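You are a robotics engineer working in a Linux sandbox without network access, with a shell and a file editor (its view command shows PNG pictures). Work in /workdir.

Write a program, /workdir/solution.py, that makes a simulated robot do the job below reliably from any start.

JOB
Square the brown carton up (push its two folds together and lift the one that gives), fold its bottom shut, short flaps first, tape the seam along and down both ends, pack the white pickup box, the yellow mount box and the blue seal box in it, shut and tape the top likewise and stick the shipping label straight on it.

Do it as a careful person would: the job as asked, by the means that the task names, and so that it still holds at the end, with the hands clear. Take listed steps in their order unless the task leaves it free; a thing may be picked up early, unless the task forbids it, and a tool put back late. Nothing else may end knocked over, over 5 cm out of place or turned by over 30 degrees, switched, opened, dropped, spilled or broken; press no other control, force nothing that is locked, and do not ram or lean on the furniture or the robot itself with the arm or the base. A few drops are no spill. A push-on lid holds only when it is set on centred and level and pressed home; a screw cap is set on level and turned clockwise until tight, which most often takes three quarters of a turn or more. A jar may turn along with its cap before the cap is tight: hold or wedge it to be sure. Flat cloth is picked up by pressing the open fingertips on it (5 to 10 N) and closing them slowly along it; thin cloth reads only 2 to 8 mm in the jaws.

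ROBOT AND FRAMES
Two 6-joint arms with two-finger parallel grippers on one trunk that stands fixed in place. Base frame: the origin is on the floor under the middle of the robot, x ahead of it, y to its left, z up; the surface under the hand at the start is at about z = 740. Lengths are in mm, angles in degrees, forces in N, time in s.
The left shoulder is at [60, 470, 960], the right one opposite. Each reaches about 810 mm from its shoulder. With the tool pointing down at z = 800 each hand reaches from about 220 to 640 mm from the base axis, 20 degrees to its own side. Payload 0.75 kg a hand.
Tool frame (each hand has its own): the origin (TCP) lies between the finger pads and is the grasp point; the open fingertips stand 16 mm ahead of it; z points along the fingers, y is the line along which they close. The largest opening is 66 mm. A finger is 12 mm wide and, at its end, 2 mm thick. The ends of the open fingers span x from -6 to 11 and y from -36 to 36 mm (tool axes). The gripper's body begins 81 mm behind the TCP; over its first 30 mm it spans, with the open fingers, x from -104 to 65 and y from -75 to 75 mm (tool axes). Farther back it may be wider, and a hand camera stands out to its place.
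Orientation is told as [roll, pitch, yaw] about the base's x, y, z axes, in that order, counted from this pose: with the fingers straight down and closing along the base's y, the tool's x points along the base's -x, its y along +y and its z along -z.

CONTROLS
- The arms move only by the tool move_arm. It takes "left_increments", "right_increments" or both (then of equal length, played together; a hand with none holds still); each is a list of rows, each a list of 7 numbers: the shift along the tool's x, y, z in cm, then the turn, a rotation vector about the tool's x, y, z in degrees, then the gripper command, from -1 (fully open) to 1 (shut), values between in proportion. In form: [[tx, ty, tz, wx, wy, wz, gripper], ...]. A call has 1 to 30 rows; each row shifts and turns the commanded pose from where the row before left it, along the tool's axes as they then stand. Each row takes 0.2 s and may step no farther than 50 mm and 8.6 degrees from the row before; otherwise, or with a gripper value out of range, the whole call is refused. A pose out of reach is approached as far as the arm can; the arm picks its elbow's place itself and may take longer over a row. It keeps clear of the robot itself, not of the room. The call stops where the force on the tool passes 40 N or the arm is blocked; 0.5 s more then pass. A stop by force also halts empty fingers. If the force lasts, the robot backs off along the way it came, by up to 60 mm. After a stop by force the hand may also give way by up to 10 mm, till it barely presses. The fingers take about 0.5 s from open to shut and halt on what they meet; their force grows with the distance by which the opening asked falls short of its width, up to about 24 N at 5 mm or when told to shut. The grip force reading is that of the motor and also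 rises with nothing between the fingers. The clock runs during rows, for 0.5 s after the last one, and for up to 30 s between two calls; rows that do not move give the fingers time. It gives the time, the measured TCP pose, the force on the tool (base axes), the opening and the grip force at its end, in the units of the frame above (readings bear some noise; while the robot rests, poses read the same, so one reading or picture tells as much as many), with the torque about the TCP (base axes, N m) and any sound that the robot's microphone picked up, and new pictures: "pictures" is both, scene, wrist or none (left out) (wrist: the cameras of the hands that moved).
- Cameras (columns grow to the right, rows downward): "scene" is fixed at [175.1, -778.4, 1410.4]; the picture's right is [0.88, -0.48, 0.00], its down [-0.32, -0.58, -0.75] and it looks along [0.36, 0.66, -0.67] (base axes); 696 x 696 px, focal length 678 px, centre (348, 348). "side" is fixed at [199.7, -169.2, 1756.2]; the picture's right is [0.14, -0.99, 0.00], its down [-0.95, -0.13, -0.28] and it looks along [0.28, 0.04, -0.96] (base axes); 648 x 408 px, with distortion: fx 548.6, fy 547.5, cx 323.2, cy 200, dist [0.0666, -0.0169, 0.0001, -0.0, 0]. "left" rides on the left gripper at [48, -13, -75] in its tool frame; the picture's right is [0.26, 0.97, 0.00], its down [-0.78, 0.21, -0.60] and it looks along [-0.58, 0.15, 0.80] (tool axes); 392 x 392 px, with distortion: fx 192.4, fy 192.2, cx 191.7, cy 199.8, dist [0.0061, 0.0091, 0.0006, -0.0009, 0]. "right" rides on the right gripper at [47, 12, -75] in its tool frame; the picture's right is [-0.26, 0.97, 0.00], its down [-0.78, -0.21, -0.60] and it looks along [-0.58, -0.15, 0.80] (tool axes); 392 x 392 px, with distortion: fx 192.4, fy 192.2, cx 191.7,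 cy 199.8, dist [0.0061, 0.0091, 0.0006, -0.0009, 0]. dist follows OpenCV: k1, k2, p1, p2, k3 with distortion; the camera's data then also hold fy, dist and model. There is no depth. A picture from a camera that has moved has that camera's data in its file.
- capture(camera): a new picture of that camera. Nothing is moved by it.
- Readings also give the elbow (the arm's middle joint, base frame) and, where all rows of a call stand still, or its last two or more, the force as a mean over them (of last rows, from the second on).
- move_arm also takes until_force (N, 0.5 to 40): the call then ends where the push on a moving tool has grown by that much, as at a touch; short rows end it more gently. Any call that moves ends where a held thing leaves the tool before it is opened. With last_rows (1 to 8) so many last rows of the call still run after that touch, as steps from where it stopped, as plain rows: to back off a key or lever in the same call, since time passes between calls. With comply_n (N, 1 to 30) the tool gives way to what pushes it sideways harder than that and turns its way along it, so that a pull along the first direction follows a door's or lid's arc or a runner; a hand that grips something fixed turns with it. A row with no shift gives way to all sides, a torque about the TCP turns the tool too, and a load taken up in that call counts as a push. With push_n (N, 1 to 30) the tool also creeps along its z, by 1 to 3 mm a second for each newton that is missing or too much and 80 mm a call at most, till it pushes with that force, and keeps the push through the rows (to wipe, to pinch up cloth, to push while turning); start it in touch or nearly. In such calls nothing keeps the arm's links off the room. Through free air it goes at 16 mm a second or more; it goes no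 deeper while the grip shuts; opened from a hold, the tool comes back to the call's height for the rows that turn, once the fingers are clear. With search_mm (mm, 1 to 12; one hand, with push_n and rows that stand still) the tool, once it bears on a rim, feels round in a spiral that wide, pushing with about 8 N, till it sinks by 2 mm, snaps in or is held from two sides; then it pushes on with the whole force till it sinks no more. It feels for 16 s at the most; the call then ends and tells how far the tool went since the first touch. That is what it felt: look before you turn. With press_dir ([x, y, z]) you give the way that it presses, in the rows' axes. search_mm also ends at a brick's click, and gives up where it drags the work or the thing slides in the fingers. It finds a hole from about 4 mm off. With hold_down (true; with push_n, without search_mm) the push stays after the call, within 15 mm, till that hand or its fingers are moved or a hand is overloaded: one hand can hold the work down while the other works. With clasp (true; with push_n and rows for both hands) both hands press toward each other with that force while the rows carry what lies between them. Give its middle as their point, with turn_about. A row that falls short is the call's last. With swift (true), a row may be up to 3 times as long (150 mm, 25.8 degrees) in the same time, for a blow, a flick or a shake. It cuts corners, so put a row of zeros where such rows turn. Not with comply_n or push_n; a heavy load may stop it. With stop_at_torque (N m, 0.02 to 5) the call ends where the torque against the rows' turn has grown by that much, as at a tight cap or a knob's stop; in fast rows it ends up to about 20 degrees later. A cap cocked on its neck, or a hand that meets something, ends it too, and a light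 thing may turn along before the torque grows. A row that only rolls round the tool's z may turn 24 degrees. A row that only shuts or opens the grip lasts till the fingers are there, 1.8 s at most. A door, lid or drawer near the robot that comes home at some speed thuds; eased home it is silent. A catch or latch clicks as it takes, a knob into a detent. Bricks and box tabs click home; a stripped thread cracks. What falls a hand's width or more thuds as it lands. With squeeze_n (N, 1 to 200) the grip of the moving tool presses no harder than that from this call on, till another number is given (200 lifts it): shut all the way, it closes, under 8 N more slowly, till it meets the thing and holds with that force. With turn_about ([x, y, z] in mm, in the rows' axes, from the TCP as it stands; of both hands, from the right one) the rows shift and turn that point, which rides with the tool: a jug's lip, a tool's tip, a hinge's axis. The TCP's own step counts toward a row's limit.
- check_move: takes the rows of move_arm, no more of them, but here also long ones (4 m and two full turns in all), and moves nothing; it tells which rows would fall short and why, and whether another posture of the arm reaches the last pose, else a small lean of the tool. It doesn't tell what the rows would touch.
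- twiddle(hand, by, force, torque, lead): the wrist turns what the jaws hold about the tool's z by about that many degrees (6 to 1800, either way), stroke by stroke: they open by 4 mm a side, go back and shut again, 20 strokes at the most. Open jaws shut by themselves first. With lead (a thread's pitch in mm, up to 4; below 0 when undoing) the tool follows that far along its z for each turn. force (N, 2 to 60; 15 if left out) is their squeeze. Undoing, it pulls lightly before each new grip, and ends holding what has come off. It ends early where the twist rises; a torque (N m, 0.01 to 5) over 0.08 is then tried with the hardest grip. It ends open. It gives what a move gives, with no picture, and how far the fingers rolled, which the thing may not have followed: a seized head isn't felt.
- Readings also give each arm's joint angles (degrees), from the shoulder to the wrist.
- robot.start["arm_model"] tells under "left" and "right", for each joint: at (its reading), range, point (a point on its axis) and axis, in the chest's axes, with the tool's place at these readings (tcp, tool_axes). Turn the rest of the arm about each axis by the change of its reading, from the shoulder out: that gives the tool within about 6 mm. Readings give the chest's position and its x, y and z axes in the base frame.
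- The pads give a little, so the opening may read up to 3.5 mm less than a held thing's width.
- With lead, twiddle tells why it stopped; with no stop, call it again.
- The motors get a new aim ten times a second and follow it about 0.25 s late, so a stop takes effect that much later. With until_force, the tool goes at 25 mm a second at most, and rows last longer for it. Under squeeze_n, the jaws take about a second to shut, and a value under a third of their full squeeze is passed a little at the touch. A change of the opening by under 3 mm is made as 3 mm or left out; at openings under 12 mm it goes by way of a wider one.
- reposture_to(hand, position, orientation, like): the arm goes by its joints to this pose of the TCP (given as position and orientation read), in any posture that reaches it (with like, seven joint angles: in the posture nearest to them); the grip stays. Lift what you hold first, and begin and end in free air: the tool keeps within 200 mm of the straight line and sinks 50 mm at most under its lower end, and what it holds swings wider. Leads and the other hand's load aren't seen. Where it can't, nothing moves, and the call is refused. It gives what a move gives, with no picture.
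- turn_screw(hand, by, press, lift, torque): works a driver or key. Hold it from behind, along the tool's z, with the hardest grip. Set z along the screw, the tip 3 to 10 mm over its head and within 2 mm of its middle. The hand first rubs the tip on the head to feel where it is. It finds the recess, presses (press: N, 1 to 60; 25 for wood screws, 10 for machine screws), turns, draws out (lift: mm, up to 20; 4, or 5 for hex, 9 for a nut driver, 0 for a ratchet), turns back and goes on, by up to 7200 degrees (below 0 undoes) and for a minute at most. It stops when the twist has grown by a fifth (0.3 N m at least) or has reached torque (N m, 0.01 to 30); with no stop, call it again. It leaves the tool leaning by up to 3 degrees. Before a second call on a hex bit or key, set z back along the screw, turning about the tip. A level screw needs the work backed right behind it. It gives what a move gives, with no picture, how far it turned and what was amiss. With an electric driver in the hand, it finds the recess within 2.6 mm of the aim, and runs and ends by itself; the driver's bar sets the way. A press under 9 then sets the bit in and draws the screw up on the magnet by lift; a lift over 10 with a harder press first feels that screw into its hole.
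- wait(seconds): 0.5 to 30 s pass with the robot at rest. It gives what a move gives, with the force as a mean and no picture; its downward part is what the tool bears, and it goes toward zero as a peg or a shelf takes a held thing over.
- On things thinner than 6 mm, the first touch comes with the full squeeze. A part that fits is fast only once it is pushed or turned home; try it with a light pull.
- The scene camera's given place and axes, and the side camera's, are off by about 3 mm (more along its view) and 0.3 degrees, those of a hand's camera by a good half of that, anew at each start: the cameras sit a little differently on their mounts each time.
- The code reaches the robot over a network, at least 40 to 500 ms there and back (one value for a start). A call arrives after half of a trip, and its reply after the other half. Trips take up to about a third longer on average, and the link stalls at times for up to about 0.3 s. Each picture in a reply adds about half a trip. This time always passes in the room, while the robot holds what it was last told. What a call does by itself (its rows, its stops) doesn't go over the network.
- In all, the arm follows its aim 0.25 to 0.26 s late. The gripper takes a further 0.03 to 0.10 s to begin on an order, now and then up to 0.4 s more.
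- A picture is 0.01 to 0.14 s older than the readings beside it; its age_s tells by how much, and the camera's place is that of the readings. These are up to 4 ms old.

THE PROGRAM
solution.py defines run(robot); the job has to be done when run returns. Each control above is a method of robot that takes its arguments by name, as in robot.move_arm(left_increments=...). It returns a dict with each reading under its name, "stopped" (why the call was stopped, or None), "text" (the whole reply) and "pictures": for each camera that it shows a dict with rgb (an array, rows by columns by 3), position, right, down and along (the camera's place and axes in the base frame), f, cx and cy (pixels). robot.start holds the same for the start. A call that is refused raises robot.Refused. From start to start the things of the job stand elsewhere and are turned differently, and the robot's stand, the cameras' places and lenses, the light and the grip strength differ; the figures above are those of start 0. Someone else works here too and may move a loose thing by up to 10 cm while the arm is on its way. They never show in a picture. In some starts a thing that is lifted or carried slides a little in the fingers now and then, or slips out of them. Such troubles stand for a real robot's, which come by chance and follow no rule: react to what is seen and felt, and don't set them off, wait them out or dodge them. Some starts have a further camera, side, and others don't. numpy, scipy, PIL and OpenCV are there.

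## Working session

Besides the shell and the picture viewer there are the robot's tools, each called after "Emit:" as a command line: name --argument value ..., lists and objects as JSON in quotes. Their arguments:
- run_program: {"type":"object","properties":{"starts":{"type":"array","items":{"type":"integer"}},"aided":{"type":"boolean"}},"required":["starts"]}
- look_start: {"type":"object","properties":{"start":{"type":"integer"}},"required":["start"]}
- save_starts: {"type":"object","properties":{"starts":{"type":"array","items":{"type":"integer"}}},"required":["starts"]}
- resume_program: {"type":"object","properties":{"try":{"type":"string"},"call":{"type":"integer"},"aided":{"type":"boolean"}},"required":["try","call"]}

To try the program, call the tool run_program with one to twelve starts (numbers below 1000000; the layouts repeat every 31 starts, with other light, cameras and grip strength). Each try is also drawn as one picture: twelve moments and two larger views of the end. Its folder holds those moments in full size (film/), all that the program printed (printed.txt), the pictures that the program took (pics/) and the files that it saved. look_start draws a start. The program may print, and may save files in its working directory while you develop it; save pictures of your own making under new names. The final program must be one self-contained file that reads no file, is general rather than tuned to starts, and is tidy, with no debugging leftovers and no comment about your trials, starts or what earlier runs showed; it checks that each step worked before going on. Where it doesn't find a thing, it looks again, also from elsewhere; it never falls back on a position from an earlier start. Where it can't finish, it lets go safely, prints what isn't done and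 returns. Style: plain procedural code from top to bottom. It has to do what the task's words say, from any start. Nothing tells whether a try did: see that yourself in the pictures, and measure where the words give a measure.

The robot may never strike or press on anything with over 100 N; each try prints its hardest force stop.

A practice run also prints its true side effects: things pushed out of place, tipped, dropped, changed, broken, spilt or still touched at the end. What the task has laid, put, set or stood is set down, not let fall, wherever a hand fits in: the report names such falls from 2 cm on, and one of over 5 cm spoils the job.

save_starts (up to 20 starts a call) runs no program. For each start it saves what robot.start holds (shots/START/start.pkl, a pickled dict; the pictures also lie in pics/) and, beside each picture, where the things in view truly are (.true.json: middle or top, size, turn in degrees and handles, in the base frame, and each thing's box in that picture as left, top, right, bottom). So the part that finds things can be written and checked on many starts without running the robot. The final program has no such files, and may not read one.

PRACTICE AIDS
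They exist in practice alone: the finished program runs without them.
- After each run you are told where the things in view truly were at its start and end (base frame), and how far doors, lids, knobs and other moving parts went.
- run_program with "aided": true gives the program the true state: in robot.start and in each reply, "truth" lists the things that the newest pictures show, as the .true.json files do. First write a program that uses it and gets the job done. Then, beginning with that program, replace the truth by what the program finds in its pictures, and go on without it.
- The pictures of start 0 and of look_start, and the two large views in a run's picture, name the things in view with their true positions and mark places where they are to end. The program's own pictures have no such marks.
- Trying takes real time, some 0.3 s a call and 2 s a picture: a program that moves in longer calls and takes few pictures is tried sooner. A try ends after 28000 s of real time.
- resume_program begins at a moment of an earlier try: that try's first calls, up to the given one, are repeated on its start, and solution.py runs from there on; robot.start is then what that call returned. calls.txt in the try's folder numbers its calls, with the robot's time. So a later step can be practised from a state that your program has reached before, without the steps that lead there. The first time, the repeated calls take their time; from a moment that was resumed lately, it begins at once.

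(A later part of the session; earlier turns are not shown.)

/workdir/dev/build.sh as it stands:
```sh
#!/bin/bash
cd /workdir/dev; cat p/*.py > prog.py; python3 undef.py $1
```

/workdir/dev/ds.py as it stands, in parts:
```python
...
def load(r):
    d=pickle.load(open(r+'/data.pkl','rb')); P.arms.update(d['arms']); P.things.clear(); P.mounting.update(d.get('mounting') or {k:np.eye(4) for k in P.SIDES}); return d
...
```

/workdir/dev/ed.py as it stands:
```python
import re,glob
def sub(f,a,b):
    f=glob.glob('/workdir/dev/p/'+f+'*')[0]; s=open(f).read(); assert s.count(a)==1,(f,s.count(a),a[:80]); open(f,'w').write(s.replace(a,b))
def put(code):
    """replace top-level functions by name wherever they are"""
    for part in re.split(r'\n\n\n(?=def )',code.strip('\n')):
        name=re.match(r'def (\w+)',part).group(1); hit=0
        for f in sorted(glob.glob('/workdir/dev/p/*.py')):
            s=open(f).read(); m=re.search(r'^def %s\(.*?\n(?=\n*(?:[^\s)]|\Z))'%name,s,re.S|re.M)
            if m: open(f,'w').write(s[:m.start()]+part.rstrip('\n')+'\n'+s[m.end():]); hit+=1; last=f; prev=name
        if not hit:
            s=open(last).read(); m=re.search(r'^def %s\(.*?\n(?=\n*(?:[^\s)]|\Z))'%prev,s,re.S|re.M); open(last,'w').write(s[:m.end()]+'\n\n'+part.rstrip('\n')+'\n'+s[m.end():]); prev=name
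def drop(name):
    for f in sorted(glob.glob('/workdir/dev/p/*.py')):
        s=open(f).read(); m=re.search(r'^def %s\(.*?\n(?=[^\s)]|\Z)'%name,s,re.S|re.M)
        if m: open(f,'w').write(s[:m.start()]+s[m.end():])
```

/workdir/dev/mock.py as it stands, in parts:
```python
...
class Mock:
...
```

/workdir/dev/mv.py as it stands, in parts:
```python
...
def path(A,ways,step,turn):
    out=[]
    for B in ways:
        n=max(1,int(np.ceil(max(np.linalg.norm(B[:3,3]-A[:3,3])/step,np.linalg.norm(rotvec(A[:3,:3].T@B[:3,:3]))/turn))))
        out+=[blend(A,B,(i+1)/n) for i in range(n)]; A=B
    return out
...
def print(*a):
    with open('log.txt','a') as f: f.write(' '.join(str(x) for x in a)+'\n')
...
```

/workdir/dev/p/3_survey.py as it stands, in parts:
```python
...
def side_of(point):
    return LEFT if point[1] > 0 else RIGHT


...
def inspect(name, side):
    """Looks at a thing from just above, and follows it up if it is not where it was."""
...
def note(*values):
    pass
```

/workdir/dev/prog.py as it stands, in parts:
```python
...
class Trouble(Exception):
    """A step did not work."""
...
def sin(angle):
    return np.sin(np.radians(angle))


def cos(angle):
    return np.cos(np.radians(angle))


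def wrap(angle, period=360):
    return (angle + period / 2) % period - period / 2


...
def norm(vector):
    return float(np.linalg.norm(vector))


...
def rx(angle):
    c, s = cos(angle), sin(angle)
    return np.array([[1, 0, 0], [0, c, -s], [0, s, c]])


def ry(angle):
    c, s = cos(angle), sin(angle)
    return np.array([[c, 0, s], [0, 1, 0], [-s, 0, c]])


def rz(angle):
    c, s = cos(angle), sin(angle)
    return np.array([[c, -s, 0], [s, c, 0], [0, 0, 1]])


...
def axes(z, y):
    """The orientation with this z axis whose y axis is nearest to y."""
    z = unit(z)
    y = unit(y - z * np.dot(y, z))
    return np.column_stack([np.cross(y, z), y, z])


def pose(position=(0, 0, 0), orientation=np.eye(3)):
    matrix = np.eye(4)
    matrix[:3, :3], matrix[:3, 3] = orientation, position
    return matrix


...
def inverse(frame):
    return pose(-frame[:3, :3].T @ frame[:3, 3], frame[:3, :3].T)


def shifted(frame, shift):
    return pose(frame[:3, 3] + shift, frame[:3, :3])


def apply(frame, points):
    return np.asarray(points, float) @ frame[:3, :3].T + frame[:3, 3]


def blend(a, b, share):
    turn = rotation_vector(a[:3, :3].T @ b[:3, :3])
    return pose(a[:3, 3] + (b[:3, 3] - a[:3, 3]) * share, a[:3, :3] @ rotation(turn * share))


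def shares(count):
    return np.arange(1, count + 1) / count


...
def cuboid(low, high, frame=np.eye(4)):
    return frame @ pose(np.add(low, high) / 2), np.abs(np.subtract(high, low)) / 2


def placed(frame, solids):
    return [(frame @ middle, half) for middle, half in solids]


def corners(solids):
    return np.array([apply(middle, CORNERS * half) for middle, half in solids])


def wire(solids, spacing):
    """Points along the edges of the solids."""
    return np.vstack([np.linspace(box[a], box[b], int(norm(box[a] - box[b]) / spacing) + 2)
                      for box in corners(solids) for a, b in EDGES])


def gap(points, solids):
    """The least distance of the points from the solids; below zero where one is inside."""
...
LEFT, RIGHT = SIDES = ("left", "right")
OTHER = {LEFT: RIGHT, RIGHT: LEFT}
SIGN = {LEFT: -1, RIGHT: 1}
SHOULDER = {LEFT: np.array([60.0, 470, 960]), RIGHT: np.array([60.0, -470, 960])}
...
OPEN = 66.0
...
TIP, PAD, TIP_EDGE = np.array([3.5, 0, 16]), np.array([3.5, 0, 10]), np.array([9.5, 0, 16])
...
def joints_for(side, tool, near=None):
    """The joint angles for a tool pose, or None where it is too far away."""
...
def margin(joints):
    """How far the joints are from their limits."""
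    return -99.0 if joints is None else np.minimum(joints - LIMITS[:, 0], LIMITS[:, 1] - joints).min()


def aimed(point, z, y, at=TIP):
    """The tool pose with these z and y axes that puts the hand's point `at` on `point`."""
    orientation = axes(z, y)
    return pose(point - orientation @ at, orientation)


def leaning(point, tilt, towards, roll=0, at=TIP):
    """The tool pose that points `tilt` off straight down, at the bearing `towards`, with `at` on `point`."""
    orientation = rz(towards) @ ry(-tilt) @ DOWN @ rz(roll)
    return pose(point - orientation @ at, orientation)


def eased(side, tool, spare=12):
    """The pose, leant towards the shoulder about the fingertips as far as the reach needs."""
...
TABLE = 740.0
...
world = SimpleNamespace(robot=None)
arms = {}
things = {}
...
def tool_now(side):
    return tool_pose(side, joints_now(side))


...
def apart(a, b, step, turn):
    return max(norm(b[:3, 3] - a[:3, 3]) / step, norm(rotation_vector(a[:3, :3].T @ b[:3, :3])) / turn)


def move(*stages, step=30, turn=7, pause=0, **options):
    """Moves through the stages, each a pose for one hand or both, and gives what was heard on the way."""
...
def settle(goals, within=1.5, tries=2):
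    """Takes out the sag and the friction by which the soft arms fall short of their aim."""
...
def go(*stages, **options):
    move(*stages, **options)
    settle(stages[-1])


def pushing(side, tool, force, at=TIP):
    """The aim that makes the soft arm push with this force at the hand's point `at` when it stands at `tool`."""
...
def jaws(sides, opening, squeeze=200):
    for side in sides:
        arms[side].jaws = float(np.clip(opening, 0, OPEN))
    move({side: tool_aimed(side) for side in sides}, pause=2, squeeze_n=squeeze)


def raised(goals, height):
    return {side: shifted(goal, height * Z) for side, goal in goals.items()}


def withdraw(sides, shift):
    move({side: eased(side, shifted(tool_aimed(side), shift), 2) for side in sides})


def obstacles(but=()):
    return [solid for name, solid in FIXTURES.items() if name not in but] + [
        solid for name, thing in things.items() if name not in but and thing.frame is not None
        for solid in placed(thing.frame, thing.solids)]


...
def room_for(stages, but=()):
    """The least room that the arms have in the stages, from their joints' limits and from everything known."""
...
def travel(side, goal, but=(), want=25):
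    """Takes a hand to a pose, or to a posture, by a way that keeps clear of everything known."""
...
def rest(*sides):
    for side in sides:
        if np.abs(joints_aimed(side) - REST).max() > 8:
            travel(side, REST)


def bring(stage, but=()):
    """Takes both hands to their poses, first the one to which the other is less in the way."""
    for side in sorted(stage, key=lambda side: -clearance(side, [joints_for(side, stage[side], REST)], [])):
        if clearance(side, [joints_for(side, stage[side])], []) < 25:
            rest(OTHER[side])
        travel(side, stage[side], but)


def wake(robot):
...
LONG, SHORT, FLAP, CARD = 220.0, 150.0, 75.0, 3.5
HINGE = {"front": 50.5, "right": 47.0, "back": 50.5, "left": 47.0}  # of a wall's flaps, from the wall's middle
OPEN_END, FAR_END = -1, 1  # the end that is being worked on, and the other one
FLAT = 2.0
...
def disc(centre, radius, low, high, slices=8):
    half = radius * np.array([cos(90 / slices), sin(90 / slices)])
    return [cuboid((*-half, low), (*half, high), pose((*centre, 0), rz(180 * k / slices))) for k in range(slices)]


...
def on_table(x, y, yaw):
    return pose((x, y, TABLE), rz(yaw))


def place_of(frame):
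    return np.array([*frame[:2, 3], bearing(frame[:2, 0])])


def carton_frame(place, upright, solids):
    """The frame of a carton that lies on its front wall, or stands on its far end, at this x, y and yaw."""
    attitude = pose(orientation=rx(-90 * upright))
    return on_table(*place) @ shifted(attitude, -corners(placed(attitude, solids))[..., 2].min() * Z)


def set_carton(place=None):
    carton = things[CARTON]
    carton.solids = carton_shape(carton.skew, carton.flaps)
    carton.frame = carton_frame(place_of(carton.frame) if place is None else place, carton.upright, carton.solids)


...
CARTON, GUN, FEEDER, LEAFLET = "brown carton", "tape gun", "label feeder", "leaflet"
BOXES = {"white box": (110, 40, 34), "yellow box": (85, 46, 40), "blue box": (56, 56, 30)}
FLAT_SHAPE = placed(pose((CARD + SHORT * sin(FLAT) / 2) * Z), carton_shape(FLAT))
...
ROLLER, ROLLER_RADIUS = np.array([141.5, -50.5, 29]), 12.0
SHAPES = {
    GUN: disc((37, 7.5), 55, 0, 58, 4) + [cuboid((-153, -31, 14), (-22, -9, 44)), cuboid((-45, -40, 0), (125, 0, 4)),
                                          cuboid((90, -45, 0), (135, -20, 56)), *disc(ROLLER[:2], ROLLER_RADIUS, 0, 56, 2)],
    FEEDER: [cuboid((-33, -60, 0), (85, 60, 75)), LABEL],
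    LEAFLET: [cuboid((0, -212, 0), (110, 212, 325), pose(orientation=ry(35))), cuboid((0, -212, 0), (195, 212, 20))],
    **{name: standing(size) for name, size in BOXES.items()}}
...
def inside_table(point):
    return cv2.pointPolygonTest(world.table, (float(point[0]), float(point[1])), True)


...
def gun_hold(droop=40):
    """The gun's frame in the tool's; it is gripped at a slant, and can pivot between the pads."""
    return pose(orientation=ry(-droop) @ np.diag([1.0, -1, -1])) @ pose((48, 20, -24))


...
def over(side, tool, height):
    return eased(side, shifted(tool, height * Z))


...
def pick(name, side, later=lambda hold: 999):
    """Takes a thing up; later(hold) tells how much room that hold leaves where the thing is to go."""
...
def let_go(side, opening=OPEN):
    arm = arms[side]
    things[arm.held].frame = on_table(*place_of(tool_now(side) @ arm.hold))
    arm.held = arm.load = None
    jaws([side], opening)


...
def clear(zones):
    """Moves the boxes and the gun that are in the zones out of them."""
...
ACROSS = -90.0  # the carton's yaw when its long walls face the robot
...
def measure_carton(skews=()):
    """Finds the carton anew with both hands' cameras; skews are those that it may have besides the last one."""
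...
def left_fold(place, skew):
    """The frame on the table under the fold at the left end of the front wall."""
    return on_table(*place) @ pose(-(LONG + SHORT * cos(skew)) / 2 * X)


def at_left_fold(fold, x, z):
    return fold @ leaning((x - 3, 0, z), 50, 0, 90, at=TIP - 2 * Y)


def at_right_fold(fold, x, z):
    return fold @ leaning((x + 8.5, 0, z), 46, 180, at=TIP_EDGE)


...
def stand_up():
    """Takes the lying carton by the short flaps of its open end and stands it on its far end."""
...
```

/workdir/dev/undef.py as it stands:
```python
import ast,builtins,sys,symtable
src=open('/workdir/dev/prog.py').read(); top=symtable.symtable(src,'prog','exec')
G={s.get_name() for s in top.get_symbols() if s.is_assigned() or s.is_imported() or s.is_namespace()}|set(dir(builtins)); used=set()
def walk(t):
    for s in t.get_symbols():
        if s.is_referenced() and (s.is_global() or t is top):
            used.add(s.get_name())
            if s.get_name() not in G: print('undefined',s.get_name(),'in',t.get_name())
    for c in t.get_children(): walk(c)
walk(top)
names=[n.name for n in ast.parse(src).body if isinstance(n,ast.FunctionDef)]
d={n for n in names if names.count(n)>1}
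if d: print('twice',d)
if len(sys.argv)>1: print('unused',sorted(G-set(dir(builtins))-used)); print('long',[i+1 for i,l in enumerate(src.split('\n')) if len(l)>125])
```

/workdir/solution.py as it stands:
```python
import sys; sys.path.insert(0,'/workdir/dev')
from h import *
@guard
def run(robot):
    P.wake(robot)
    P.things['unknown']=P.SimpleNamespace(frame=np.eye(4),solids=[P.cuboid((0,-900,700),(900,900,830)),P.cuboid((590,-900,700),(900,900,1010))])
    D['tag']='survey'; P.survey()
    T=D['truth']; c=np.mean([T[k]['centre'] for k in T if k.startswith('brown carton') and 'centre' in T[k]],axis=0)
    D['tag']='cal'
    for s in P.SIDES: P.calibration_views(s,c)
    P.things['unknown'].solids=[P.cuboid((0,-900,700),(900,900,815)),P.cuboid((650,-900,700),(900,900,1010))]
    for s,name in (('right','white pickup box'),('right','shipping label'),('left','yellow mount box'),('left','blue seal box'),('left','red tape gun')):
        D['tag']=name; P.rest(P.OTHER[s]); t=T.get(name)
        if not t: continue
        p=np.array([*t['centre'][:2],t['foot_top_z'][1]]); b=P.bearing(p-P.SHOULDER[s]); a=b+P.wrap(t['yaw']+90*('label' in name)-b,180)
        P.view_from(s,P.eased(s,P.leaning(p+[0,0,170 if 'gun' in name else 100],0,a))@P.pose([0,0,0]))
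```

```bash
cd /workdir/dev; cat > p/6_flaps.py <<'E'


# ---------------------------------------------------------------- turning the carton and shutting its flaps

SLANTED = -135.0  # the carton's yaw for taping
FRONT, BACK = ("front", OPEN_END), ("back", OPEN_END)
SHORT_FLAPS = ("left", OPEN_END), ("right", OPEN_END)


def seam_frame(frame=None):
    """The frame on the open end of the standing carton, level with the hinges; x runs along the seam to the left."""
    return (things[CARTON].frame if frame is None else frame) @ pose(OPEN_END * HINGE["front"] * Y, rx(90) @ rz(180))


def bend(flaps):
    things[CARTON].flaps.update(flaps)
    set_carton()


def clasp(frame, lean, out=0, push=0, offset=(0, 0, 0)):
    """Open fingertips on both end walls; the frame is in the carton's middle, with x towards the left hand."""
    stage, at = {}, TIP - 6 * min(lean / 15, 1) * X
    for side in SIDES:
        way = SIGN[side]
        tool = frame @ aimed(offset - way * (LONG / 2 + CARD + out) * X, way * cos(lean) * X - sin(lean) * Z, way * Y, at)
        stage[side] = pushing(side, tool, way * push * frame[:3, 0], at) if push else tool
    return stage


def swing(goal):
    """Slides the standing carton between both hands to the goal's yaw, and as near to its x and y as that allows."""
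    carton = things[CARTON]
    start, height = place_of(carton.frame), carton.frame[2, 3] - TABLE
    start[2] = goal[2] + wrap(start[2] - goal[2])
    first, last = (np.array([cos(yaw), sin(yaw), 0]) for yaw in (start[2], goal[2]))
    before, after = np.linalg.lstsq(np.column_stack([first, last])[:2], (goal - start)[:2], rcond=0.2)[0]
    places = start + np.cumsum([0 * Z, before * first, (goal - start)[2] * Z, after * last], axis=0)
    frames = [on_table(*place) @ pose((height + 12) * Z, rz(180)) for place in places]
    push = 4 + 2 * len(world.packed)
    jaws(SIDES, OPEN)
    bring({side: over(side, tool, 60) for side, tool in clasp(frames[0], 45, 30).items()})
    go(clasp(frames[0], 45, 30), clasp(frames[0], 45, 12), step=15)
    move(clasp(frames[0], 45), clasp(frames[0], 45, push=push), step=6)
    move(*(clasp(blend(a, b, share), 45, push=push) for a, b in zip(frames, frames[1:])
           for share in shares(int(apart(a, b, 15, 5)) + 1)), step=15, pause=2)
    move(clasp(frames[-1], 45), clasp(frames[-1], 45, 25), step=8)
    move({side: over(side, tool, 70) for side, tool in clasp(frames[-1], 45, 30).items()})
    set_carton(places[-1])
    measure_carton()


def turn_to(yaw, spot=None):
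    goal = np.array([*(world.spot if spot is None else spot), yaw])
    for _ in range(3):
        miss = wrap(goal - place_of(things[CARTON].frame))
        if abs(miss[2]) < 6 and abs(miss[:2] @ (cos(yaw), sin(yaw))) < 18:
            return
        swing(goal)
    raise Trouble("the carton does not follow the hands")


def fold_short_flaps():
    """Folds both short flaps in, and starts the back flap over them, which keeps them down."""
    carton = things[CARTON]

    def straddle(angle, inner=-OPEN / 2 - 1, roll=0, press=0, reach=50, off=0):
        """One fingertip is on the short flap, `inner` from its middle; the other finger is farther to the back."""
        stage, face = {}, seam_frame() @ pose(orientation=rz(180))
        for side in SIDES:
            way = SIGN[side]
            flap = pose((way * LONG / 2, inner, -CARD), ry(-way * angle))
            orientation = axes((-way * sin(48), 0, -cos(48)), -way * Y) @ rz(-way * roll)
            point = apply(flap, (way * (4.5 + off), 0, reach)) - orientation @ (7, way * (OPEN / 2 + 1), TIP[2])
            stage[side] = pushing(side, face @ pose(point, orientation), -press * Z, at=np.array([15, way * 40, -20]))
        return stage

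    jaws(SIDES, OPEN)
    start = min(carton.flaps.get(flap, 0) for flap in SHORT_FLAPS)
    if start < 40:
        bring({side: over(side, tool, 45) for side, tool in straddle(start, off=25).items()})
        go(straddle(start, reach=58, off=15), step=20)
        move(*(straddle(angle, reach=58 if angle < 25 else 55) for angle in np.linspace(start, 110, 12)), step=12)
        move(*(straddle(angle, reach=55) for angle in (90, 60, 40)), raised(straddle(40), 50))
        bend(dict.fromkeys(SHORT_FLAPS, 57.0))
        measure_carton()
    wide = min(54, 24 - 1.7 * min(carton.flaps.get(BACK, 0), 0))
    bring(raised(straddle(40, wide), 55))
    go(straddle(35, wide), step=15)
    move(*(straddle(angle, np.interp(angle, (80, 110), (wide, 26))) for angle in range(40, 111, 10)), step=12)
    move(straddle(105, 26, 15), straddle(105, 26, 30), step=10, turn=2.5)
    move(*(straddle(110, *stage, 10) for stage in ((22, 45), (20, 60), (18, 70), (15, 78))), step=10, turn=2.5)
    stage = straddle(100, 20, 75)
    move(stage, *({side: tool @ pose(-back * Z) for side, tool in stage.items()} for back in (25, 75)), step=15)
    bend({**dict.fromkeys(SHORT_FLAPS, 84.0), BACK: 27.0})
    measure_carton()


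def on_long_flap(way, x, angle, reach, off=0):
    """A point on the outside of the front (way 1) or back flap, in the seam's frame, and the flap's inward normal."""
    flap = pose((x, way * SHORT / 2, 0), rx(way * angle))
    return apply(flap, (0, way * (4.5 + off), reach)), -way * flap[:3, 1]


def fork_at(seam, point, towards=55, tilt=45, finger=0):
    return seam @ leaning(np.array(point, float), tilt, towards, at=TIP_EDGE + finger * Y)


def pinch_front_flap():
    """Takes the upright front flap with the left hand, and gives that hand's pose in the seam's frame."""
    seam, angle = seam_frame(), things[CARTON].flaps.get(FRONT, 0)
    hold = pose(SHORT / 2 * Y, rx(angle)) @ aimed(np.array([-35, CARD / 2, 55]), (-0.1, -0.1, -1), -Y, PAD)
    jaws([LEFT], 36)
    travel(LEFT, eased(LEFT, seam @ hold @ pose(-55 * Z), 4))
    go({LEFT: eased(LEFT, seam @ hold @ pose(-35 * Z), 4)})
    move({LEFT: seam @ hold}, step=12)
    jaws([LEFT], 0, 15)
    if not 0.8 < arms[LEFT].opening < 8:
        raise Trouble("the front flap is not between the fingers")
    return hold


def shut_long_flaps():
    """Turns the carton for taping and folds its long flaps; the right hand stays on them."""
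    carton = things[CARTON]
    fresh = carton.flaps.get(FRONT, 0) < 20
    if world.packed or not fresh:
        turn_to(SLANTED)
    rest(RIGHT)
    if fresh:
        hold = pinch_front_flap()
        if not world.packed:
            start = seam_frame()
            set_carton((*world.spot, SLANTED))
            move(*({LEFT: shifted(blend(start, seam_frame(), share) @ hold, 6 * Z)} for share in np.linspace(0, 1, 10)),
                 {LEFT: shifted(seam_frame() @ hold, -4 * Z)}, turn=4, step=12)
            settle({LEFT: shifted(seam_frame() @ hold, (tool_now(LEFT) @ inverse(seam_frame() @ hold))[2, 3] * 0 * Z)}, 6, 1)
            set_carton(place_of(tool_now(LEFT) @ inverse(hold) @ pose(orientation=rz(180))))
    seam = seam_frame()

    def back_flap(angle, off=0, push=0, brace=0):
        point, inward = on_long_flap(-1, 25, angle, 55, off)
        return {RIGHT: pushing(RIGHT, fork_at(seam, point, finger=OPEN / 2), seam[:3, :3] @ (push * inward + brace * Y))}

    def front_flap(angle, off=0, push=0, reach=64):
        point, inward = on_long_flap(1, -15, angle, reach, off)
        return {LEFT: pushing(LEFT, seam @ leaning(point, 52, -90, at=TIP[2] * Z), push * seam[:3, :3] @ inward)}

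    start = carton.flaps[BACK] - 2
    jaws([RIGHT], OPEN)
    travel(RIGHT, over(RIGHT, back_flap(start, 25)[RIGHT], 35))
    go(back_flap(start, 15))
    move(*(back_flap(angle, push=min(6, (angle - start) / 5)) for angle in np.linspace(start, 85, 7)),
         back_flap(90, push=17), step=10, turn=3)
    bend({BACK: 90.0})
    start = carton.flaps.get(FRONT, 0)
    if fresh:
        jaws([LEFT], 33)
        move({LEFT: eased(LEFT, seam @ hold @ pose(-50 * Z), 4)})
    jaws([LEFT], 0)
    travel(LEFT, over(LEFT, front_flap(start, 25)[LEFT], 40))
    go(front_flap(start, 10), step=15)
    move(*({**front_flap(angle, push=6), **back_flap(90, push=17, brace=6 * cos(angle))}
           for angle in np.linspace(start, 60, 6)[1:]), step=7, turn=3)
    move({**front_flap(75, push=6, reach=58), **back_flap(90, push=13)},
         {**front_flap(90, push=12, reach=52), **back_flap(90, push=13)}, step=8, turn=3)
    bend({FRONT: 90.0})
    heights = [apply(inverse(seam) @ tool_now(side), TIP) for side in SIDES]
    note("long flaps", *heights)
    if max(height[2] for height in heights) > 20:
        raise Trouble("the long flaps do not go down")
    move({RIGHT: fork_at(seam, (55, -39, 8))}, {RIGHT: fork_at(seam, (55, 0, 8))},
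         {RIGHT: pushing(RIGHT, fork_at(seam, (55, 0, CARD)), -14 * Z)}, step=8)
    move({LEFT: seam @ leaning(np.array([-25, 90, 60]), 52, -90)})
    note("held", apply(inverse(seam) @ tool_now(RIGHT), TIP_EDGE))
E
cat > p/7_tape.py <<'E'


# ---------------------------------------------------------------- taping

def gun_at(seam, point, lean):
    """The gun with its roller at this point of the seam's frame, and its handle leading by `lean`."""
    orientation = np.column_stack([-Z, -X, Y]) @ rz(lean)
    return seam @ pose(point - orientation @ ROLLER, orientation)


def run_tape():
    """Rolls the gun up the near end, along the seam and down the far end, and cuts the tape off there."""
    seam, arm = seam_frame(), arms[LEFT]
    lag, sounds = np.array([0, 0, 16.0]), []

    def aim(point, lean, force=(0, 0, 0)):
        tool = gun_at(seam, point + lag, lean) @ inverse(arm.hold)
        return pushing(LEFT, tool, seam[:3, :3] @ force, apply(arm.hold, ROLLER))

    def roll(point, lean=0, force=(0, 0, 0), free=(1, 1, 1), until=None, step=10):
        """Steers the roller to the point; what it falls short in the free directions is added to the next aims."""
        for _ in range(5):
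            sounds.append(move({LEFT: aim(point, lean, force)}, step=step, turn=4))
            reached = apply(inverse(seam) @ tool_now(LEFT) @ arm.hold, ROLLER)
            lag[:] += 0.8 * np.clip(point - reached, -15, 15) * free
            note("roller", point, reached, lag, sounds[-1])
            if until is None or until(*reached):
                return reached
        raise Trouble("the roller does not follow the carton")

    on_wall, on_top = (0, 1, 1), (1, 1, 0)
    # The gun droops between the pads; pushing its roller against the front wall sets it to a known slant.
    arm.hold = gun_hold(33)
    travel(LEFT, aim((-50, 185, -30), 0))
    roll((-50, 175, -45), until=lambda x, y, z: abs(z + 45) < 5)
    roll((-50, 107, -45), until=lambda x, y, z: y < 109, step=6)
    roll((-110, 125, -45))
    roll((-160, 115, -40))
    roll((-160, 0, -30), step=15)
    roll((-140, 0, -52), until=lambda x, y, z: abs(y) < 3 and abs(z + 52) < 5, step=15)
    near = roll((-125.5, 0, -52), 0, 5 * X, on_wall)[0]
    roll((near, 0, -30), 0, 5 * X, on_wall)
    roll((near, 0, -8), 0, 5 * X, on_wall, lambda x, y, z: z > -14)
    roll((near, 0, 16), 0, 1.5 * X, on_wall, lambda x, y, z: z > 12 or x > near + 12, step=6)
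    roll((near + 24, 0, 18), free=on_top, until=lambda x, y, z: x > near + 18, step=6)
    lag[2] = 8
    top = roll((near + 30, 0, 15.5), 0, X - 12 * Z, on_top, lambda x, y, z: x > near + 22)[2]
    withdraw([RIGHT], 50 * Z)
    withdraw([RIGHT], seam[:3, :3] @ (-90, -110, 30))
    for along, lean in ((90, 20), (150, 40), (205, 55)):
        roll((near + along, 0, top), lean, 2 * X - 12 * Z, (0.5, 0.5, 0))
    move({RIGHT: fork_at(seam, (-50, -10, 50), 20, 40)})
    go({RIGHT: fork_at(seam, (-50, -10, 20), 20, 40)})
    move({RIGHT: pushing(RIGHT, fork_at(seam, (-50, -10, CARD), 20, 40), -18 * Z)}, step=8)
    far = near + LONG + 2 * (CARD + ROLLER_RADIUS)
    roll((far - 18, 0, top), 65, 2 * X - 8 * Z, on_top, lambda x, y, z: x > far - 26)
    roll((far + 3, 0, top - 8), 65, X, until=lambda x, y, z: x > far - 3 and z < top - 4, step=6)
    lag[0] = 0
    roll((far, 0, top - 25), 65, -2 * X, on_wall, lambda x, y, z: z < top - 18, step=6)
    roll((far, 0, top - 45), 65, -5 * X, on_wall)
    roll((far, 0, top - 67), 65, -5 * X, on_wall, lambda x, y, z: z < top - 62)
    roll((far, 0, top - 67), 35, -5 * X, on_wall)
    roll((far + 35, 0, top - 67), 35)
    roll((far + 60, 0, top + 30), 35, step=20)
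    withdraw([RIGHT], 70 * Z)
    arm.hold = gun_hold()
    if not any("rip" in sound for sound in sounds):
        raise Trouble("no tape came off the roll")


def shut_and_tape():
    carton = things[CARTON]
    if carton.flaps.get(BACK, 0) < 15:
        turn_to(ACROSS)
        fold_short_flaps()
    shut_long_flaps()
    pick(GUN, LEFT)
    run_tape()
    put(LEFT, arms[LEFT].origin)
    bend(dict.fromkeys(SHORT_FLAPS, 90.0))
    measure_carton()
E
cat > p/8_pack.py <<'E'


# ---------------------------------------------------------------- turning the carton over and packing it

# Each box's place in the seam's frame.
SLOTS = {"white box": (-44, 29), "yellow box": (-50, -29), "blue box": (55, 0)}


def tip_over():
    """Rolls the carton between both hands onto its side, with its open flaps towards the robot."""
    carton = things[CARTON]
    turn_to(ACROSS)
    start = carton.frame @ pose(orientation=rx(90) @ rz(180))
    lifted = pose((world.spot[0] + 10, start[1, 3], TABLE + 185), rz(90))
    end = pose((world.spot[0] + 45, start[1, 3], TABLE + SHORT / 2 + CARD), rz(90) @ rx(90))

    def hands(frame, out=0, push=0):
        return clasp(frame, 0, out, push, offset=np.array([0, 35, -12]))

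    jaws(SIDES, 46)
    bring(raised(hands(start, 35), 90))
    go(hands(start, 30), hands(start, 10), step=15)
    move(hands(start), hands(start, push=11), step=4.5)
    move(hands(lifted, push=11), step=10)
    move(*(hands(lifted @ pose(orientation=rx(angle)), push=11) for angle in range(6, 91, 6)), step=15, turn=8)
    move(hands(shifted(end, 25 * Z), push=11), step=15)
    move(hands(end, push=11), step=6)
    move(hands(end), hands(end, 25), step=6)
    move(raised(hands(end, 40), 110))
    carton.upright, carton.skew = False, 180 - carton.skew
    carton.flaps = {(wall, FAR_END): 90.0 for wall in HINGE}
    set_carton((*end[:2, 3], ACROSS))
    measure_carton()


def spread_long_flaps():
    """Bends the long flaps outwards, to make room for the hand."""
    seam = seam_frame()

    def inside(angle, off=0, push=0):
        stage = {}
        for side in SIDES:
            way = SIGN[side]
            point, inward = on_long_flap(way, 0, -angle, 58, -7.5 - off)
            tool = seam @ aimed(point, (way * sin(37), way * 0.1, -cos(37)), -way * Y)
            stage[side] = pushing(side, tool, -push * seam[:3, :3] @ inward)
        return stage

    jaws(SIDES, 0)
    bring(raised(inside(0, 18), 60))
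    go(inside(0, 18), step=15)
    move(inside(0), *(inside(angle, push=min(7, angle / 2)) for angle in range(8, 41, 8)), step=7)
    move(inside(20), inside(0, 12), step=10)
    move(raised(inside(0, 12), 70))
    bend({FRONT: -16.0, BACK: -16.0})
    measure_carton()


def pack(name):
    """Stands a box in its slot; the hand leans towards the carton's middle."""
    thing, (x, y) = things[name], SLOTS[name]
    side = side_of(thing.frame[:2, 3])
    rest(OTHER[side])
    pick(name, side)
    arm, seam = arms[side], seam_frame()
    orientation = axes((np.sign(x) * sin(8) * (name != "white box"), np.sign(y) * sin(15), -1), -np.sign(x) * Y)
    box = pose(orientation=orientation) @ arm.hold
    low, high = corners(placed(box, thing.solids))[0].min(0), corners(placed(box, thing.solids))[0].max(0)
    floor = -2 * HINGE["front"] + CARD
    tool = seam @ pose((x - (low[0] + high[0]) / 2, y - (low[1] + high[1]) / 2, floor - low[2]), orientation)
    travel(side, over(side, tool, 200))
    go({side: over(side, tool, 95)}, step=20)
    go({side: shifted(tool, 35 * Z)}, step=10)
    move({side: shifted(tool, 5 * Z)}, step=8)
    note("packed", apply(inverse(tool), tool_now(side)[:3, 3]))
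    let_go(side, arm.opening + 10)
    thing.frame = None
    world.packed.append(name)
    move({side: shifted(tool, 30 * Z)}, step=8)
    move({side: over(side, tool, 95)}, {side: over(side, tool, 200)}, step=20)


def pack_boxes():
    turn_to(ACROSS)
    if things[CARTON].flaps.get(FRONT, 0) > -6:
        spread_long_flaps()
    for name in SLOTS:
        if name not in world.packed:
            pack(name)
    measure_carton()


# ---------------------------------------------------------------- the label

def stick_label():
    """Peels the label off its feeder with the right hand, lays it on the carton and presses it on with the left."""
    rest(LEFT)
    jaws([RIGHT], OPEN)
    inspect(FEEDER, RIGHT)
    feeder, top = things[FEEDER].frame @ pose(75 * Z), seam_frame() @ pose(CARD * Z)

    def holding(frame, x, z, tilt=35):
        return {RIGHT: frame @ aimed(np.array([x, 0, z]), (cos(tilt), 0, -sin(tilt)), Z, PAD)}

    def dab(x, z, press=0):
        return {LEFT: pushing(LEFT, top @ leaning(np.array([x, 0, z]), 20, 225, -45), -press * Z)}

    jaws([RIGHT], 33)
    travel(RIGHT, holding(feeder, -90, 15, 30)[RIGHT])
    go(holding(feeder, -75, 12, 30))
    go(holding(feeder, -49, 0, 30), step=8)
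    jaws([RIGHT], 0)
    move(holding(feeder, -55, 12, 30), holding(feeder, -75, 35, 30), step=6)
    move(holding(feeder, -110, 170), step=20)
    travel(RIGHT, holding(top, -60, 125)[RIGHT])
    go(holding(top, -19, 90), step=15)
    for x, z in ((-19, 70), (-30, 52), (-42, 30), (-49, 8)):
        go(holding(top, x, z), step=6)
    jaws([LEFT], 43)
    travel(LEFT, dab(40, 50)[LEFT])
    go(dab(40, 12))
    move(dab(40, 0, 6), step=5)
    jaws([RIGHT], 8)
    move(holding(top, -62, 10), holding(top, -85, 18), step=5)
    move(holding(top, -170, 100), step=20)
    move(dab(40, 25))
    for x in (0, -25, -48):
        go(dab(x, 15))
        move(dab(x, 0, 6), step=5)
        move(dab(x, 20))
    move(dab(60, 100))
E
cat > /tmp/e.py <<'E'
import sys; sys.path.insert(0,'/workdir/dev')
from ed import *
sub('6_','''            settle({LEFT: shifted(seam_frame() @ hold, (tool_now(LEFT) @ inverse(seam_frame() @ hold))[2, 3] * 0 * Z)}, 6, 1)
''','')
E
python3 /tmp/e.py; ./build.sh; sed -n 1,3p ../runs/069_start0/calls.txt; cat ../runs/069_start0/printed.txt | head -30; python3 - <<'E'
import pickle
d=pickle.load(open('/workdir/runs/069_start0/data.pkl','rb'))
for k,v in d['truth'].items(): print(k, {a:b for a,b in v.items() if a!='name' and a!='box'} if ('carton' not in k or k in('brown carton','brown carton left wall','brown carton inside','brown carton back top flap')) else '')
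E
```

```text
1 2.4 s move_arm
2 6.2 s move_arm
3 7.6 s wait
brown carton {'centre': [502.0, -70.0, 742.0], 'size': [220.0, 101.0, 4.0], 'yaw': -75.0, 'tilt': 0, 'foot_top_z': [740.0, 743.0]}
white pickup box {'centre': [441.0, -453.0, 757.0], 'size': [110.0, 40.0, 34.0], 'yaw': 178.0, 'tilt': 0, 'foot_top_z': [740.0, 774.0]}
brown carton inside {'top': [458.0, -81.0, 818.0], 'size': [208.0, 138.0], 'yaw': -75.0}
yellow mount box {'centre': [413.0, 248.0, 760.0], 'size': [85.0, 46.0, 40.0], 'yaw': -18.0, 'tilt': 0, 'foot_top_z': [740.0, 780.0]}
blue seal box {'centre': [373.0, 132.0, 755.0], 'size': [56.0, 56.0, 30.0], 'yaw': -160.0, 'tilt': 0, 'foot_top_z': [740.0, 770.0]}
shipping label {'centre': [555.0, -451.0, 815.0], 'size': [76.0, 114.0, 0.0], 'yaw': -97.0, 'tilt': 0, 'foot_top_z': [814.0, 816.0]}
brown carton left bottom flap 
brown carton left wall {'centre': [493.0, -36.0, 748.0], 'moves': 'turns', 'axis': [-0.97, -0.25, 0.0], 'pivot': [512.0, -109.0, 749.0], 'now': 2.0, 'shut_open': [90.0, 0.0]}
brown carton front bottom flap 
brown carton back bottom flap 
brown carton right bottom flap 
brown carton left top flap 
brown carton front top flap 
brown carton back wall 
red tape gun {'centre': [615.0, 232.0, 769.0], 'size': [307.0, 125.0, 58.0], 'yaw': -83.0, 'tilt': 0, 'foot_top_z': [740.0, 798.0], 'handles': [[585.0, 322.0, 769.0]]}
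brown carton right wall 
label feeder {'centre': [581.0, -455.0, 777.0], 'size': [120.0, 118.0, 75.0], 'yaw': -97.0, 'tilt': 0, 'foot_top_z': [740.0, 815.0]}
brown carton back top flap {'centre': [625.0, -193.0, 751.0], 'handles': [[654.0, -185.0, 751.0]], 'moves': 'turns', 'axis': [-0.25, 0.97, 0.0], 'pivot': [588.0, -202.0, 751.0], 'now': 0.0, 'shut_open': [90.0, 0.0]}
brown carton right top flap 
leaflet {'centre': [790.0, -252.0, 873.0], 'size': [420.0, 193.0, 265.0], 'yaw': -82.0, 'tilt': 0, 'foot_top_z': [740.0, 1005.0]}
```

```bash
cd /workdir/dev; cat > p/9_run.py <<'E'


# ---------------------------------------------------------------- the job

def work_zones():
    """The room that the carton and the hands need while it stands."""
    return placed(on_table(*world.spot, 0), [*disc((0, 0), 160, 0, 300, 4), cuboid((-90, -260, 30), (110, 260, 300))])


def squaring_zones(start, place):
    """The room that the flat carton needs on its way, and the hands at its folds."""
    flat = [cuboid((-195, -136, 0), (195, 136, 300))]
    return ([zone for step in np.linspace(start, place, 6) for zone in placed(on_table(*step), flat)]
            + placed(on_table(*place), [cuboid((-330, -75, 0), (330, 95, 300))]))


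def make_room():
    """Chooses where to work, and moves what is in the way there."""
    start = place_of(things[CARTON].frame)
    start[2] = ACROSS + wrap(start[2] - ACROSS)
    edge = 400 - inside_table((400, 0))
    x = max(edge + 85, 378)
    world.spot = np.array([x, SHOULDER[LEFT][1] - np.sqrt(565 ** 2 - (x - SHOULDER[LEFT][0]) ** 2)])
    movable, choice = [GUN, *BOXES], []
    for place in product(np.arange(max(edge + 105, 412), 470, 15), range(-150, 61, 15), [ACROSS]):
        fold = left_fold(place, FLAT)
        stages = [{LEFT: at_left_fold(fold, -15, z), RIGHT: at_right_fold(fold, 385, z)} for z in (0, 70)]
        room = min(room_for(stages, [CARTON, "table", *movable]),
                   gap(apply(on_table(*place), wire(FLAT_SHAPE, 40)), obstacles([CARTON, "table", *movable])))
        zones = squaring_zones(start, np.array(place)) + work_zones()
        moves = sum(gap(apply(things[name].frame, wire(things[name].solids, 30)), zones) < 0 for name in movable)
        choice.append((20 * max(0, 25 - room) + 60 * moves + norm(place - start) / 3 + norm(place[:2] - world.spot + (0, 75)) / 2, place))
    world.flat_place = np.array(min(choice)[1])
    note("plan", edge, world.spot, start, world.flat_place)
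    clear(squaring_zones(start, world.flat_place) + work_zones())


def turn_over():
    if things[CARTON].upright:
        tip_over()
    stand_up()


def put_gun_back():
    gun, home = things[GUN], world.home_of_gun
    if gun.frame is None or apart(gun.frame, home, 20, 12) > 1:
        for shift in (0, 60, 120, 180, 240):
            spot = world.spot - (0, shift)
            frame = carton_frame((*spot, ACROSS), True, things[CARTON].solids) if shift else things[CARTON].frame
            if gap(apply(home, wire(gun.solids, 15)), placed(frame, things[CARTON].solids)) > 20:
                break
        if shift:
            turn_to(ACROSS, spot)
        rest(RIGHT)
        pick(GUN, LEFT)
        put(LEFT, home)


STEPS = [("find the things", find_things), ("make room", make_room), ("square the carton up", square_up),
         ("stand it bottom up", stand_up), ("shut and tape its bottom", shut_and_tape), ("turn it over", turn_over),
         ("pack the boxes", pack_boxes), ("shut and tape its top", shut_and_tape), ("stick the label on", stick_label),
         ("put the tape gun back", put_gun_back), ("take the hands away", lambda: rest(*SIDES))]


def run(robot):
    wake(robot)
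    for what, step in STEPS:
        step()
E
./build.sh
cat > lay.py <<'E'
import sys,glob,json,pickle,os,numpy as np
sys.path.insert(0,'/workdir/dev')
import prog as P
NAMES={P.FEEDER:'shipping label',P.GUN:'red tape gun','white box':'white pickup box','yellow box':'yellow mount box','blue box':'blue seal box',P.LEAFLET:'leaflet'}
def truth(n):
    T={}
    for f in sorted(glob.glob(f'/workdir/shots/{n}/pics/*.true.json')):
        for t in json.load(open(f))['things']: T[t['name']]=t
    if os.path.exists('/workdir/dev/layouts.pkl'): T.update(pickle.load(open('/workdir/dev/layouts.pkl','rb')).get(n,{}))
    return T
def flat_truth(T):
    t=T['brown carton inside']; y=t['yaw']; return np.r_[np.array(t['top'][:2])+(P.rz(y)@[75,44.5,0])[:2],y]
def frame(T,name):
    t=T.get(NAMES[name])
    if not t: return None
    F=P.on_table(*t['centre'][:2],t['yaw']+90*(name==P.FEEDER))
    return F@P.pose([0,-96,0],P.rz(90)) if name==P.LEAFLET else F
if __name__=='__main__':
    L=pickle.load(open('layouts.pkl','rb')) if os.path.exists('layouts.pkl') else {}
    for r in sorted(glob.glob('/workdir/runs/*/data.pkl')):
        n=int(r.split('start')[1].split('/')[0].split('_')[0])%31
        if n in L and 'edge' in L[n]: continue
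        d=pickle.load(open(r,'rb')); T=d.get('first') or (d['truth'] if '/06' in r else None)
        if T: L[n]=dict(T)
        if T and 'world' in d and 'table' in d['world']: L[n]['edge']=d['world']['table']
    pickle.dump(L,open('layouts.pkl','wb')); print(sorted(L),[n for n in range(31) if 'red tape gun' not in truth(n) or 'brown carton inside' not in truth(n)])
E
python3 lay.py
cat > dryrun.py <<'E'
# whole job on the kinematic mock with perfect perception
import os; os.environ['OMP_NUM_THREADS']=os.environ['OPENBLAS_NUM_THREADS']='1'
import sys,traceback,time,numpy as np,cv2,pickle
from mock import *
np.set_printoptions(suppress=True,precision=0,linewidth=200)
EDGE={0:328,8:328,30:285}
def fake(n):
    T=lay.truth(n)
    def find():
        P.things[P.CARTON]=P.SimpleNamespace(upright=False,skew=P.FLAT,flaps={}); f=lay.flat_truth(T); P.set_carton(f)
        for k in lay.NAMES:
            F=lay.frame(T,k)
            if F is None and k==P.GUN: F=P.on_table(600,280,-85)
            if F is not None: P.things[k]=P.SimpleNamespace(frame=F,solids=P.SHAPES[k])
        e=EDGE.get(n,min(f[0]-165,250)); P.world.table=T.get('edge',np.array([[e,-650],[880,-650],[880,500],[e,500]],np.float32)); P.world.home_of_gun=P.things[P.GUN].frame
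    P.STEPS[0]=('find',find)
P.snapshot=lambda s:None
P.locate=lambda name,*a,**k:P.things[name].frame
P.fit_carton=lambda *a,**k:True
P.gripping=lambda *a:True
_j=P.jaws
def jaws(sides,o,sq=200):
    _j(sides,o,sq)
    if o==0 and sq<200:
        for s in sides: P.arms[s].opening=3
P.jaws=jaws
_m=P.move
P.move=lambda *a,**k:_m(*a,**k)+'rip'
P.pushing=lambda side,tool,force,at=None:tool
if hasattr(P,'fake_hook'): P.fake_hook()
def dry(n,watch=None,verbose=False):
    fake(n); r=Mock(n); r.watch=watch; P.wake(r); t=time.time(); out=[]
    P.note=lambda *a:out.append(a) if a[0] in('plan',) else None
    try:
        for what,step in P.STEPS: r.what=what; step()
        print(n,'ok sim %.0f cpu %.0f'%(r.t,time.time()-t),*out[0][1:])
    except P.Trouble as e:
        tb=traceback.extract_tb(sys.exc_info()[2]); print(n,'FAIL',what,[(x.name,x.lineno) for x in tb[1:] if 'prog' in x.filename][-4:],e,*(out[0][1:] if out else ()))
    return r
if __name__=='__main__':
    for n in sys.argv[1:]: dry(int(n))
E
python3 dryrun.py 10
```

```text
[0, 4, 8, 9, 12, 15, 20, 21, 25, 30] [2, 3, 6, 13, 14, 17, 18, 19, 27, 29]
10 FAIL shut and tape its top [('shut_and_tape', 1575), ('fold_short_flaps', 1418), ('move', 311), ('rows_for', 291)] the left hand cannot reach [399.  53. 864.] 227.3642120361328 [378.   3.] [ 392. -182.  -87.] [412. -75. -90.]/workdir/dev/prog.py:312: UserWarning: Gimbal lock detected. Setting third angle to zero since it is not possible to uniquely determine all angles.
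  reply = take_readings(world.robot.move_arm(**{side + "_increments": plans[side][0] for side in last}, **options))
```

```bash
cd /workdir/dev; python3 - <<'E'
s=open('dryrun.py').read()
s=s.replace("if hasattr(P,'fake_hook'): P.fake_hook()","""import warnings; warnings.simplefilter('ignore')
_r=P.rows_for
LOW={}
def rows_for(side,poses):
    q=P.arms[side].sent; fn=next(f.name for f in traceback.extract_stack()[::-1] if f.name not in('rows_for','move','go','<lambda>','<dictcomp>','settle','jaws','withdraw'))
    for T in poses:
        q=P.joints_for(side,T,q)
        if q is None: break
        m=min(P.margin(q),abs(q[4])+3)
        if m<LOW.get((fn,side),(99,))[0]: LOW[fn,side]=(m,q)
        if m<0: print('   joints',side,q); break
    return _r(side,poses)
P.rows_for=rows_for""")
s=s.replace("    return r\nif __name__","""    if verbose:
        for k,(m,q) in LOW.items():
            if m<10: print('   ',*k,'%.0f'%m,q)
    LOW.clear()
    return r
if __name__""").replace("dry(int(n))","dry(int(n),verbose=len(sys.argv)<3)")
open('dryrun.py','w').write(s)
E
python3 dryrun.py 10
```

```text
   joints left [  38.   30.  100.   69.   39. -177.]
10 FAIL shut and tape its top [('shut_and_tape', 1575), ('fold_short_flaps', 1418), ('move', 311), ('rows_for', 291)] the left hand cannot reach [399.  53. 864.] 227.3642120361328 [378.   3.] [ 392. -182.  -87.] [412. -75. -90.]
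    travel right 3 [ 44. -10. 117. -54.   0.  37.]
    fold_short_flaps left -2 [  38.   30.  100.   69.   39. -177.]
    fold_short_flaps right 8 [  39.   22.   97.   58.   43. -167.]
    swing right 7 [  58.    8.  130. -131.    4.  133.]
    tip_over left 6 [  21.   40.  128.  110.   86. -169.]
    tip_over right 7 [  22.   40.  127.  111.   85. -168.]
```

```bash
cd /workdir/dev; cat > /tmp/t.py <<'E'
import sys; sys.path.insert(0,'/workdir/dev')
from prog import *
np.set_printoptions(suppress=True,precision=0,linewidth=200)
def st(side,face,angle,inner,roll,flip,yaw,tilt=48):
    way=SIGN[side]; flap=pose((way*110,inner,-3.5),ry(-way*angle))
    o=rz(yaw*way)@axes((-way*sin(tilt),0,-cos(tilt)),-way*Y)@rz(-way*roll)
    p=apply(flap,(way*4.5,0,50))-o@(7,way*34,16)
    return face@pose(p,o@rz(180*flip))
for flip,yaw,tilt in ((0,0,48),(0,10,48),(0,-10,48),(0,-20,48),(0,0,40),(1,0,48)):
  print('flip',flip,'yaw',yaw,tilt)
  for x,y in((378,3),(418,33),(360,-20)):
    for z in (917,844):
        face=pose((x,y,z),rz(-90))
        print('  ',x,z,[ (joints_for(s,st(s,face,*a,flip,yaw,tilt))[3:]) for s in SIDES for a in ((40,24,0),(110,15,78))])
E
python3 /tmp/t.py | sed 's/array//g'
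```

```text
flip 0 yaw 0 48
   378 917 [([ 53.,  52., -87.]), ([  58.,   43., -168.]), ([ 53.,  52., -86.]), ([  58.,   43., -167.])]
   378 844 [([  62.,   46., -100.]), ([ 70.,  38., 177.]), ([ 62.,  46., -99.]), ([ 70.,  38., 178.])]
   418 917 [([ 52.,  58., -89.]), ([  57.,   48., -170.]), ([ 50.,  55., -80.]), ([  53.,   46., -160.])]
   418 844 [([  59.,   51., -100.]), ([ 66.,  43., 177.]), ([ 56.,  49., -91.]), ([  62.,   41., -172.])]
   360 917 [([ 53.,  49., -85.]), ([  58.,   40., -165.]), ([ 55.,  51., -90.]), ([  61.,   42., -171.])]
   360 844 [([ 63.,  43., -98.]), ([ 71.,  35., 179.]), ([  64.,   45., -104.]), ([ 74.,  37., 172.])]
flip 0 yaw 10 48
   378 917 [([ 52.,  62., -92.]), ([  56.,   53., -173.]), ([ 52.,  62., -91.]), ([  56.,   52., -172.])]
   378 844 [([  57.,   56., -102.]), ([ 64.,  47., 175.]), ([  57.,   55., -101.]), ([ 64.,  47., 176.])]
   418 917 [([ 51.,  68., -93.]), ([  55.,   58., -174.]), ([ 49.,  66., -84.]), ([  52.,   56., -165.])]
   418 844 [([  55.,   61., -102.]), ([ 61.,  53., 175.]), ([ 53.,  59., -94.]), ([  58.,   51., -176.])]
   360 917 [([ 52.,  59., -90.]), ([  56.,   50., -170.]), ([ 53.,  61., -94.]), ([  58.,   52., -176.])]
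   360 844 [([  58.,   53., -101.]), ([ 65.,  45., 177.]), ([  59.,   54., -106.]), ([ 67.,  46., 171.])]
flip 0 yaw -10 48
   378 917 [([ 54.,  42., -81.]), ([  59.,   33., -161.]), ([ 54.,  42., -80.]), ([  59.,   33., -160.])]
   378 844 [([ 67.,  36., -98.]), ([ 77.,  29., 178.]), ([ 66.,  36., -97.]), ([ 77.,  28., 179.])]
   418 917 [([ 53.,  48., -84.]), ([  58.,   38., -164.]), ([ 49.,  45., -74.]), ([  52.,   36., -152.])]
   418 844 [([ 63.,  42., -98.]), ([ 73.,  34., 178.]), ([ 59.,  38., -88.]), ([  66.,   31., -169.])]
   360 917 [([ 53.,  39., -78.]), ([  58.,   30., -157.]), ([ 56.,  41., -84.]), ([  62.,   32., -165.])]
   360 844 [([ 68.,  33., -96.]), ([ 78.,  26., 180.]), ([  70.,   36., -102.]), ([ 83.,  28., 172.])]
flip 0 yaw -20 48
   378 917 [([ 53.,  32., -73.]), ([  57.,   23., -151.]), ([ 52.,  32., -72.]), ([  56.,   23., -149.])]
   378 844 [([ 72.,  26., -95.]), ([ 87.,  19., 177.]), ([ 72.,  26., -94.]), ([ 86.,  19., 179.])]
   418 917 [([ 53.,  38., -77.]), ([  58.,   28., -156.]), ([ 47.,  35., -65.]), ([  48.,   26., -141.])]
   418 844 [([ 68.,  32., -95.]), ([ 80.,  24., 179.]), ([ 62.,  28., -83.]), ([  69.,   21., -164.])]
   360 917 [([ 51.,  29., -68.]), ([  53.,   20., -144.]), ([ 55.,  31., -76.]), ([  61.,   22., -155.])]
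   360 844 [([ 73.,  23., -93.]), ([ 88.,  16., 179.]), ([  77.,   26., -101.]), ([ 95.,  19., 169.])]
flip 0 yaw 0 40
   378 917 [([ 41.,  55., -75.]), ([  43.,   45., -152.]), ([ 40.,  55., -74.]), ([  42.,   45., -151.])]
   378 844 [([ 47.,  47., -86.]), ([  52.,   38., -165.]), ([ 47.,  46., -85.]), ([  52.,   37., -164.])]
   418 917 [([ 41.,  60., -78.]), ([  43.,   50., -157.]), ([ 38.,  60., -69.]), ([  39.,   50., -146.])]
   418 844 [([ 46.,  52., -88.]), ([  51.,   43., -168.]), ([ 43.,  51., -78.]), ([  46.,   42., -156.])]
   360 917 [([ 40.,  52., -72.]), ([  42.,   43., -148.]), ([ 42.,  53., -78.]), ([  45.,   43., -155.])]
   360 844 [([ 47.,  44., -83.]), ([  52.,   35., -161.]), ([ 49.,  45., -89.]), ([  56.,   36., -169.])]
flip 1 yaw 0 48
   378 917 [([53., 52., 93.]), ([58., 43., 12.]), ([53., 52., 94.]), ([58., 43., 13.])]
   378 844 [([62., 46., 80.]), ([70., 38., -3.]), ([62., 46., 81.]), ([70., 38., -2.])]
   418 917 [([52., 58., 91.]), ([57., 48., 10.]), ([ 50.,  55., 100.]), ([53., 46., 20.])]
   418 844 [([59., 51., 80.]), ([66., 43., -3.]), ([56., 49., 89.]), ([62., 41.,  8.])]
   360 917 [([53., 49., 95.]), ([58., 40., 15.]), ([55., 51., 90.]), ([61., 42.,  9.])]
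   360 844 [([63., 43., 82.]), ([71., 35., -1.]), ([64., 45., 76.]), ([74., 37., -8.])]
```

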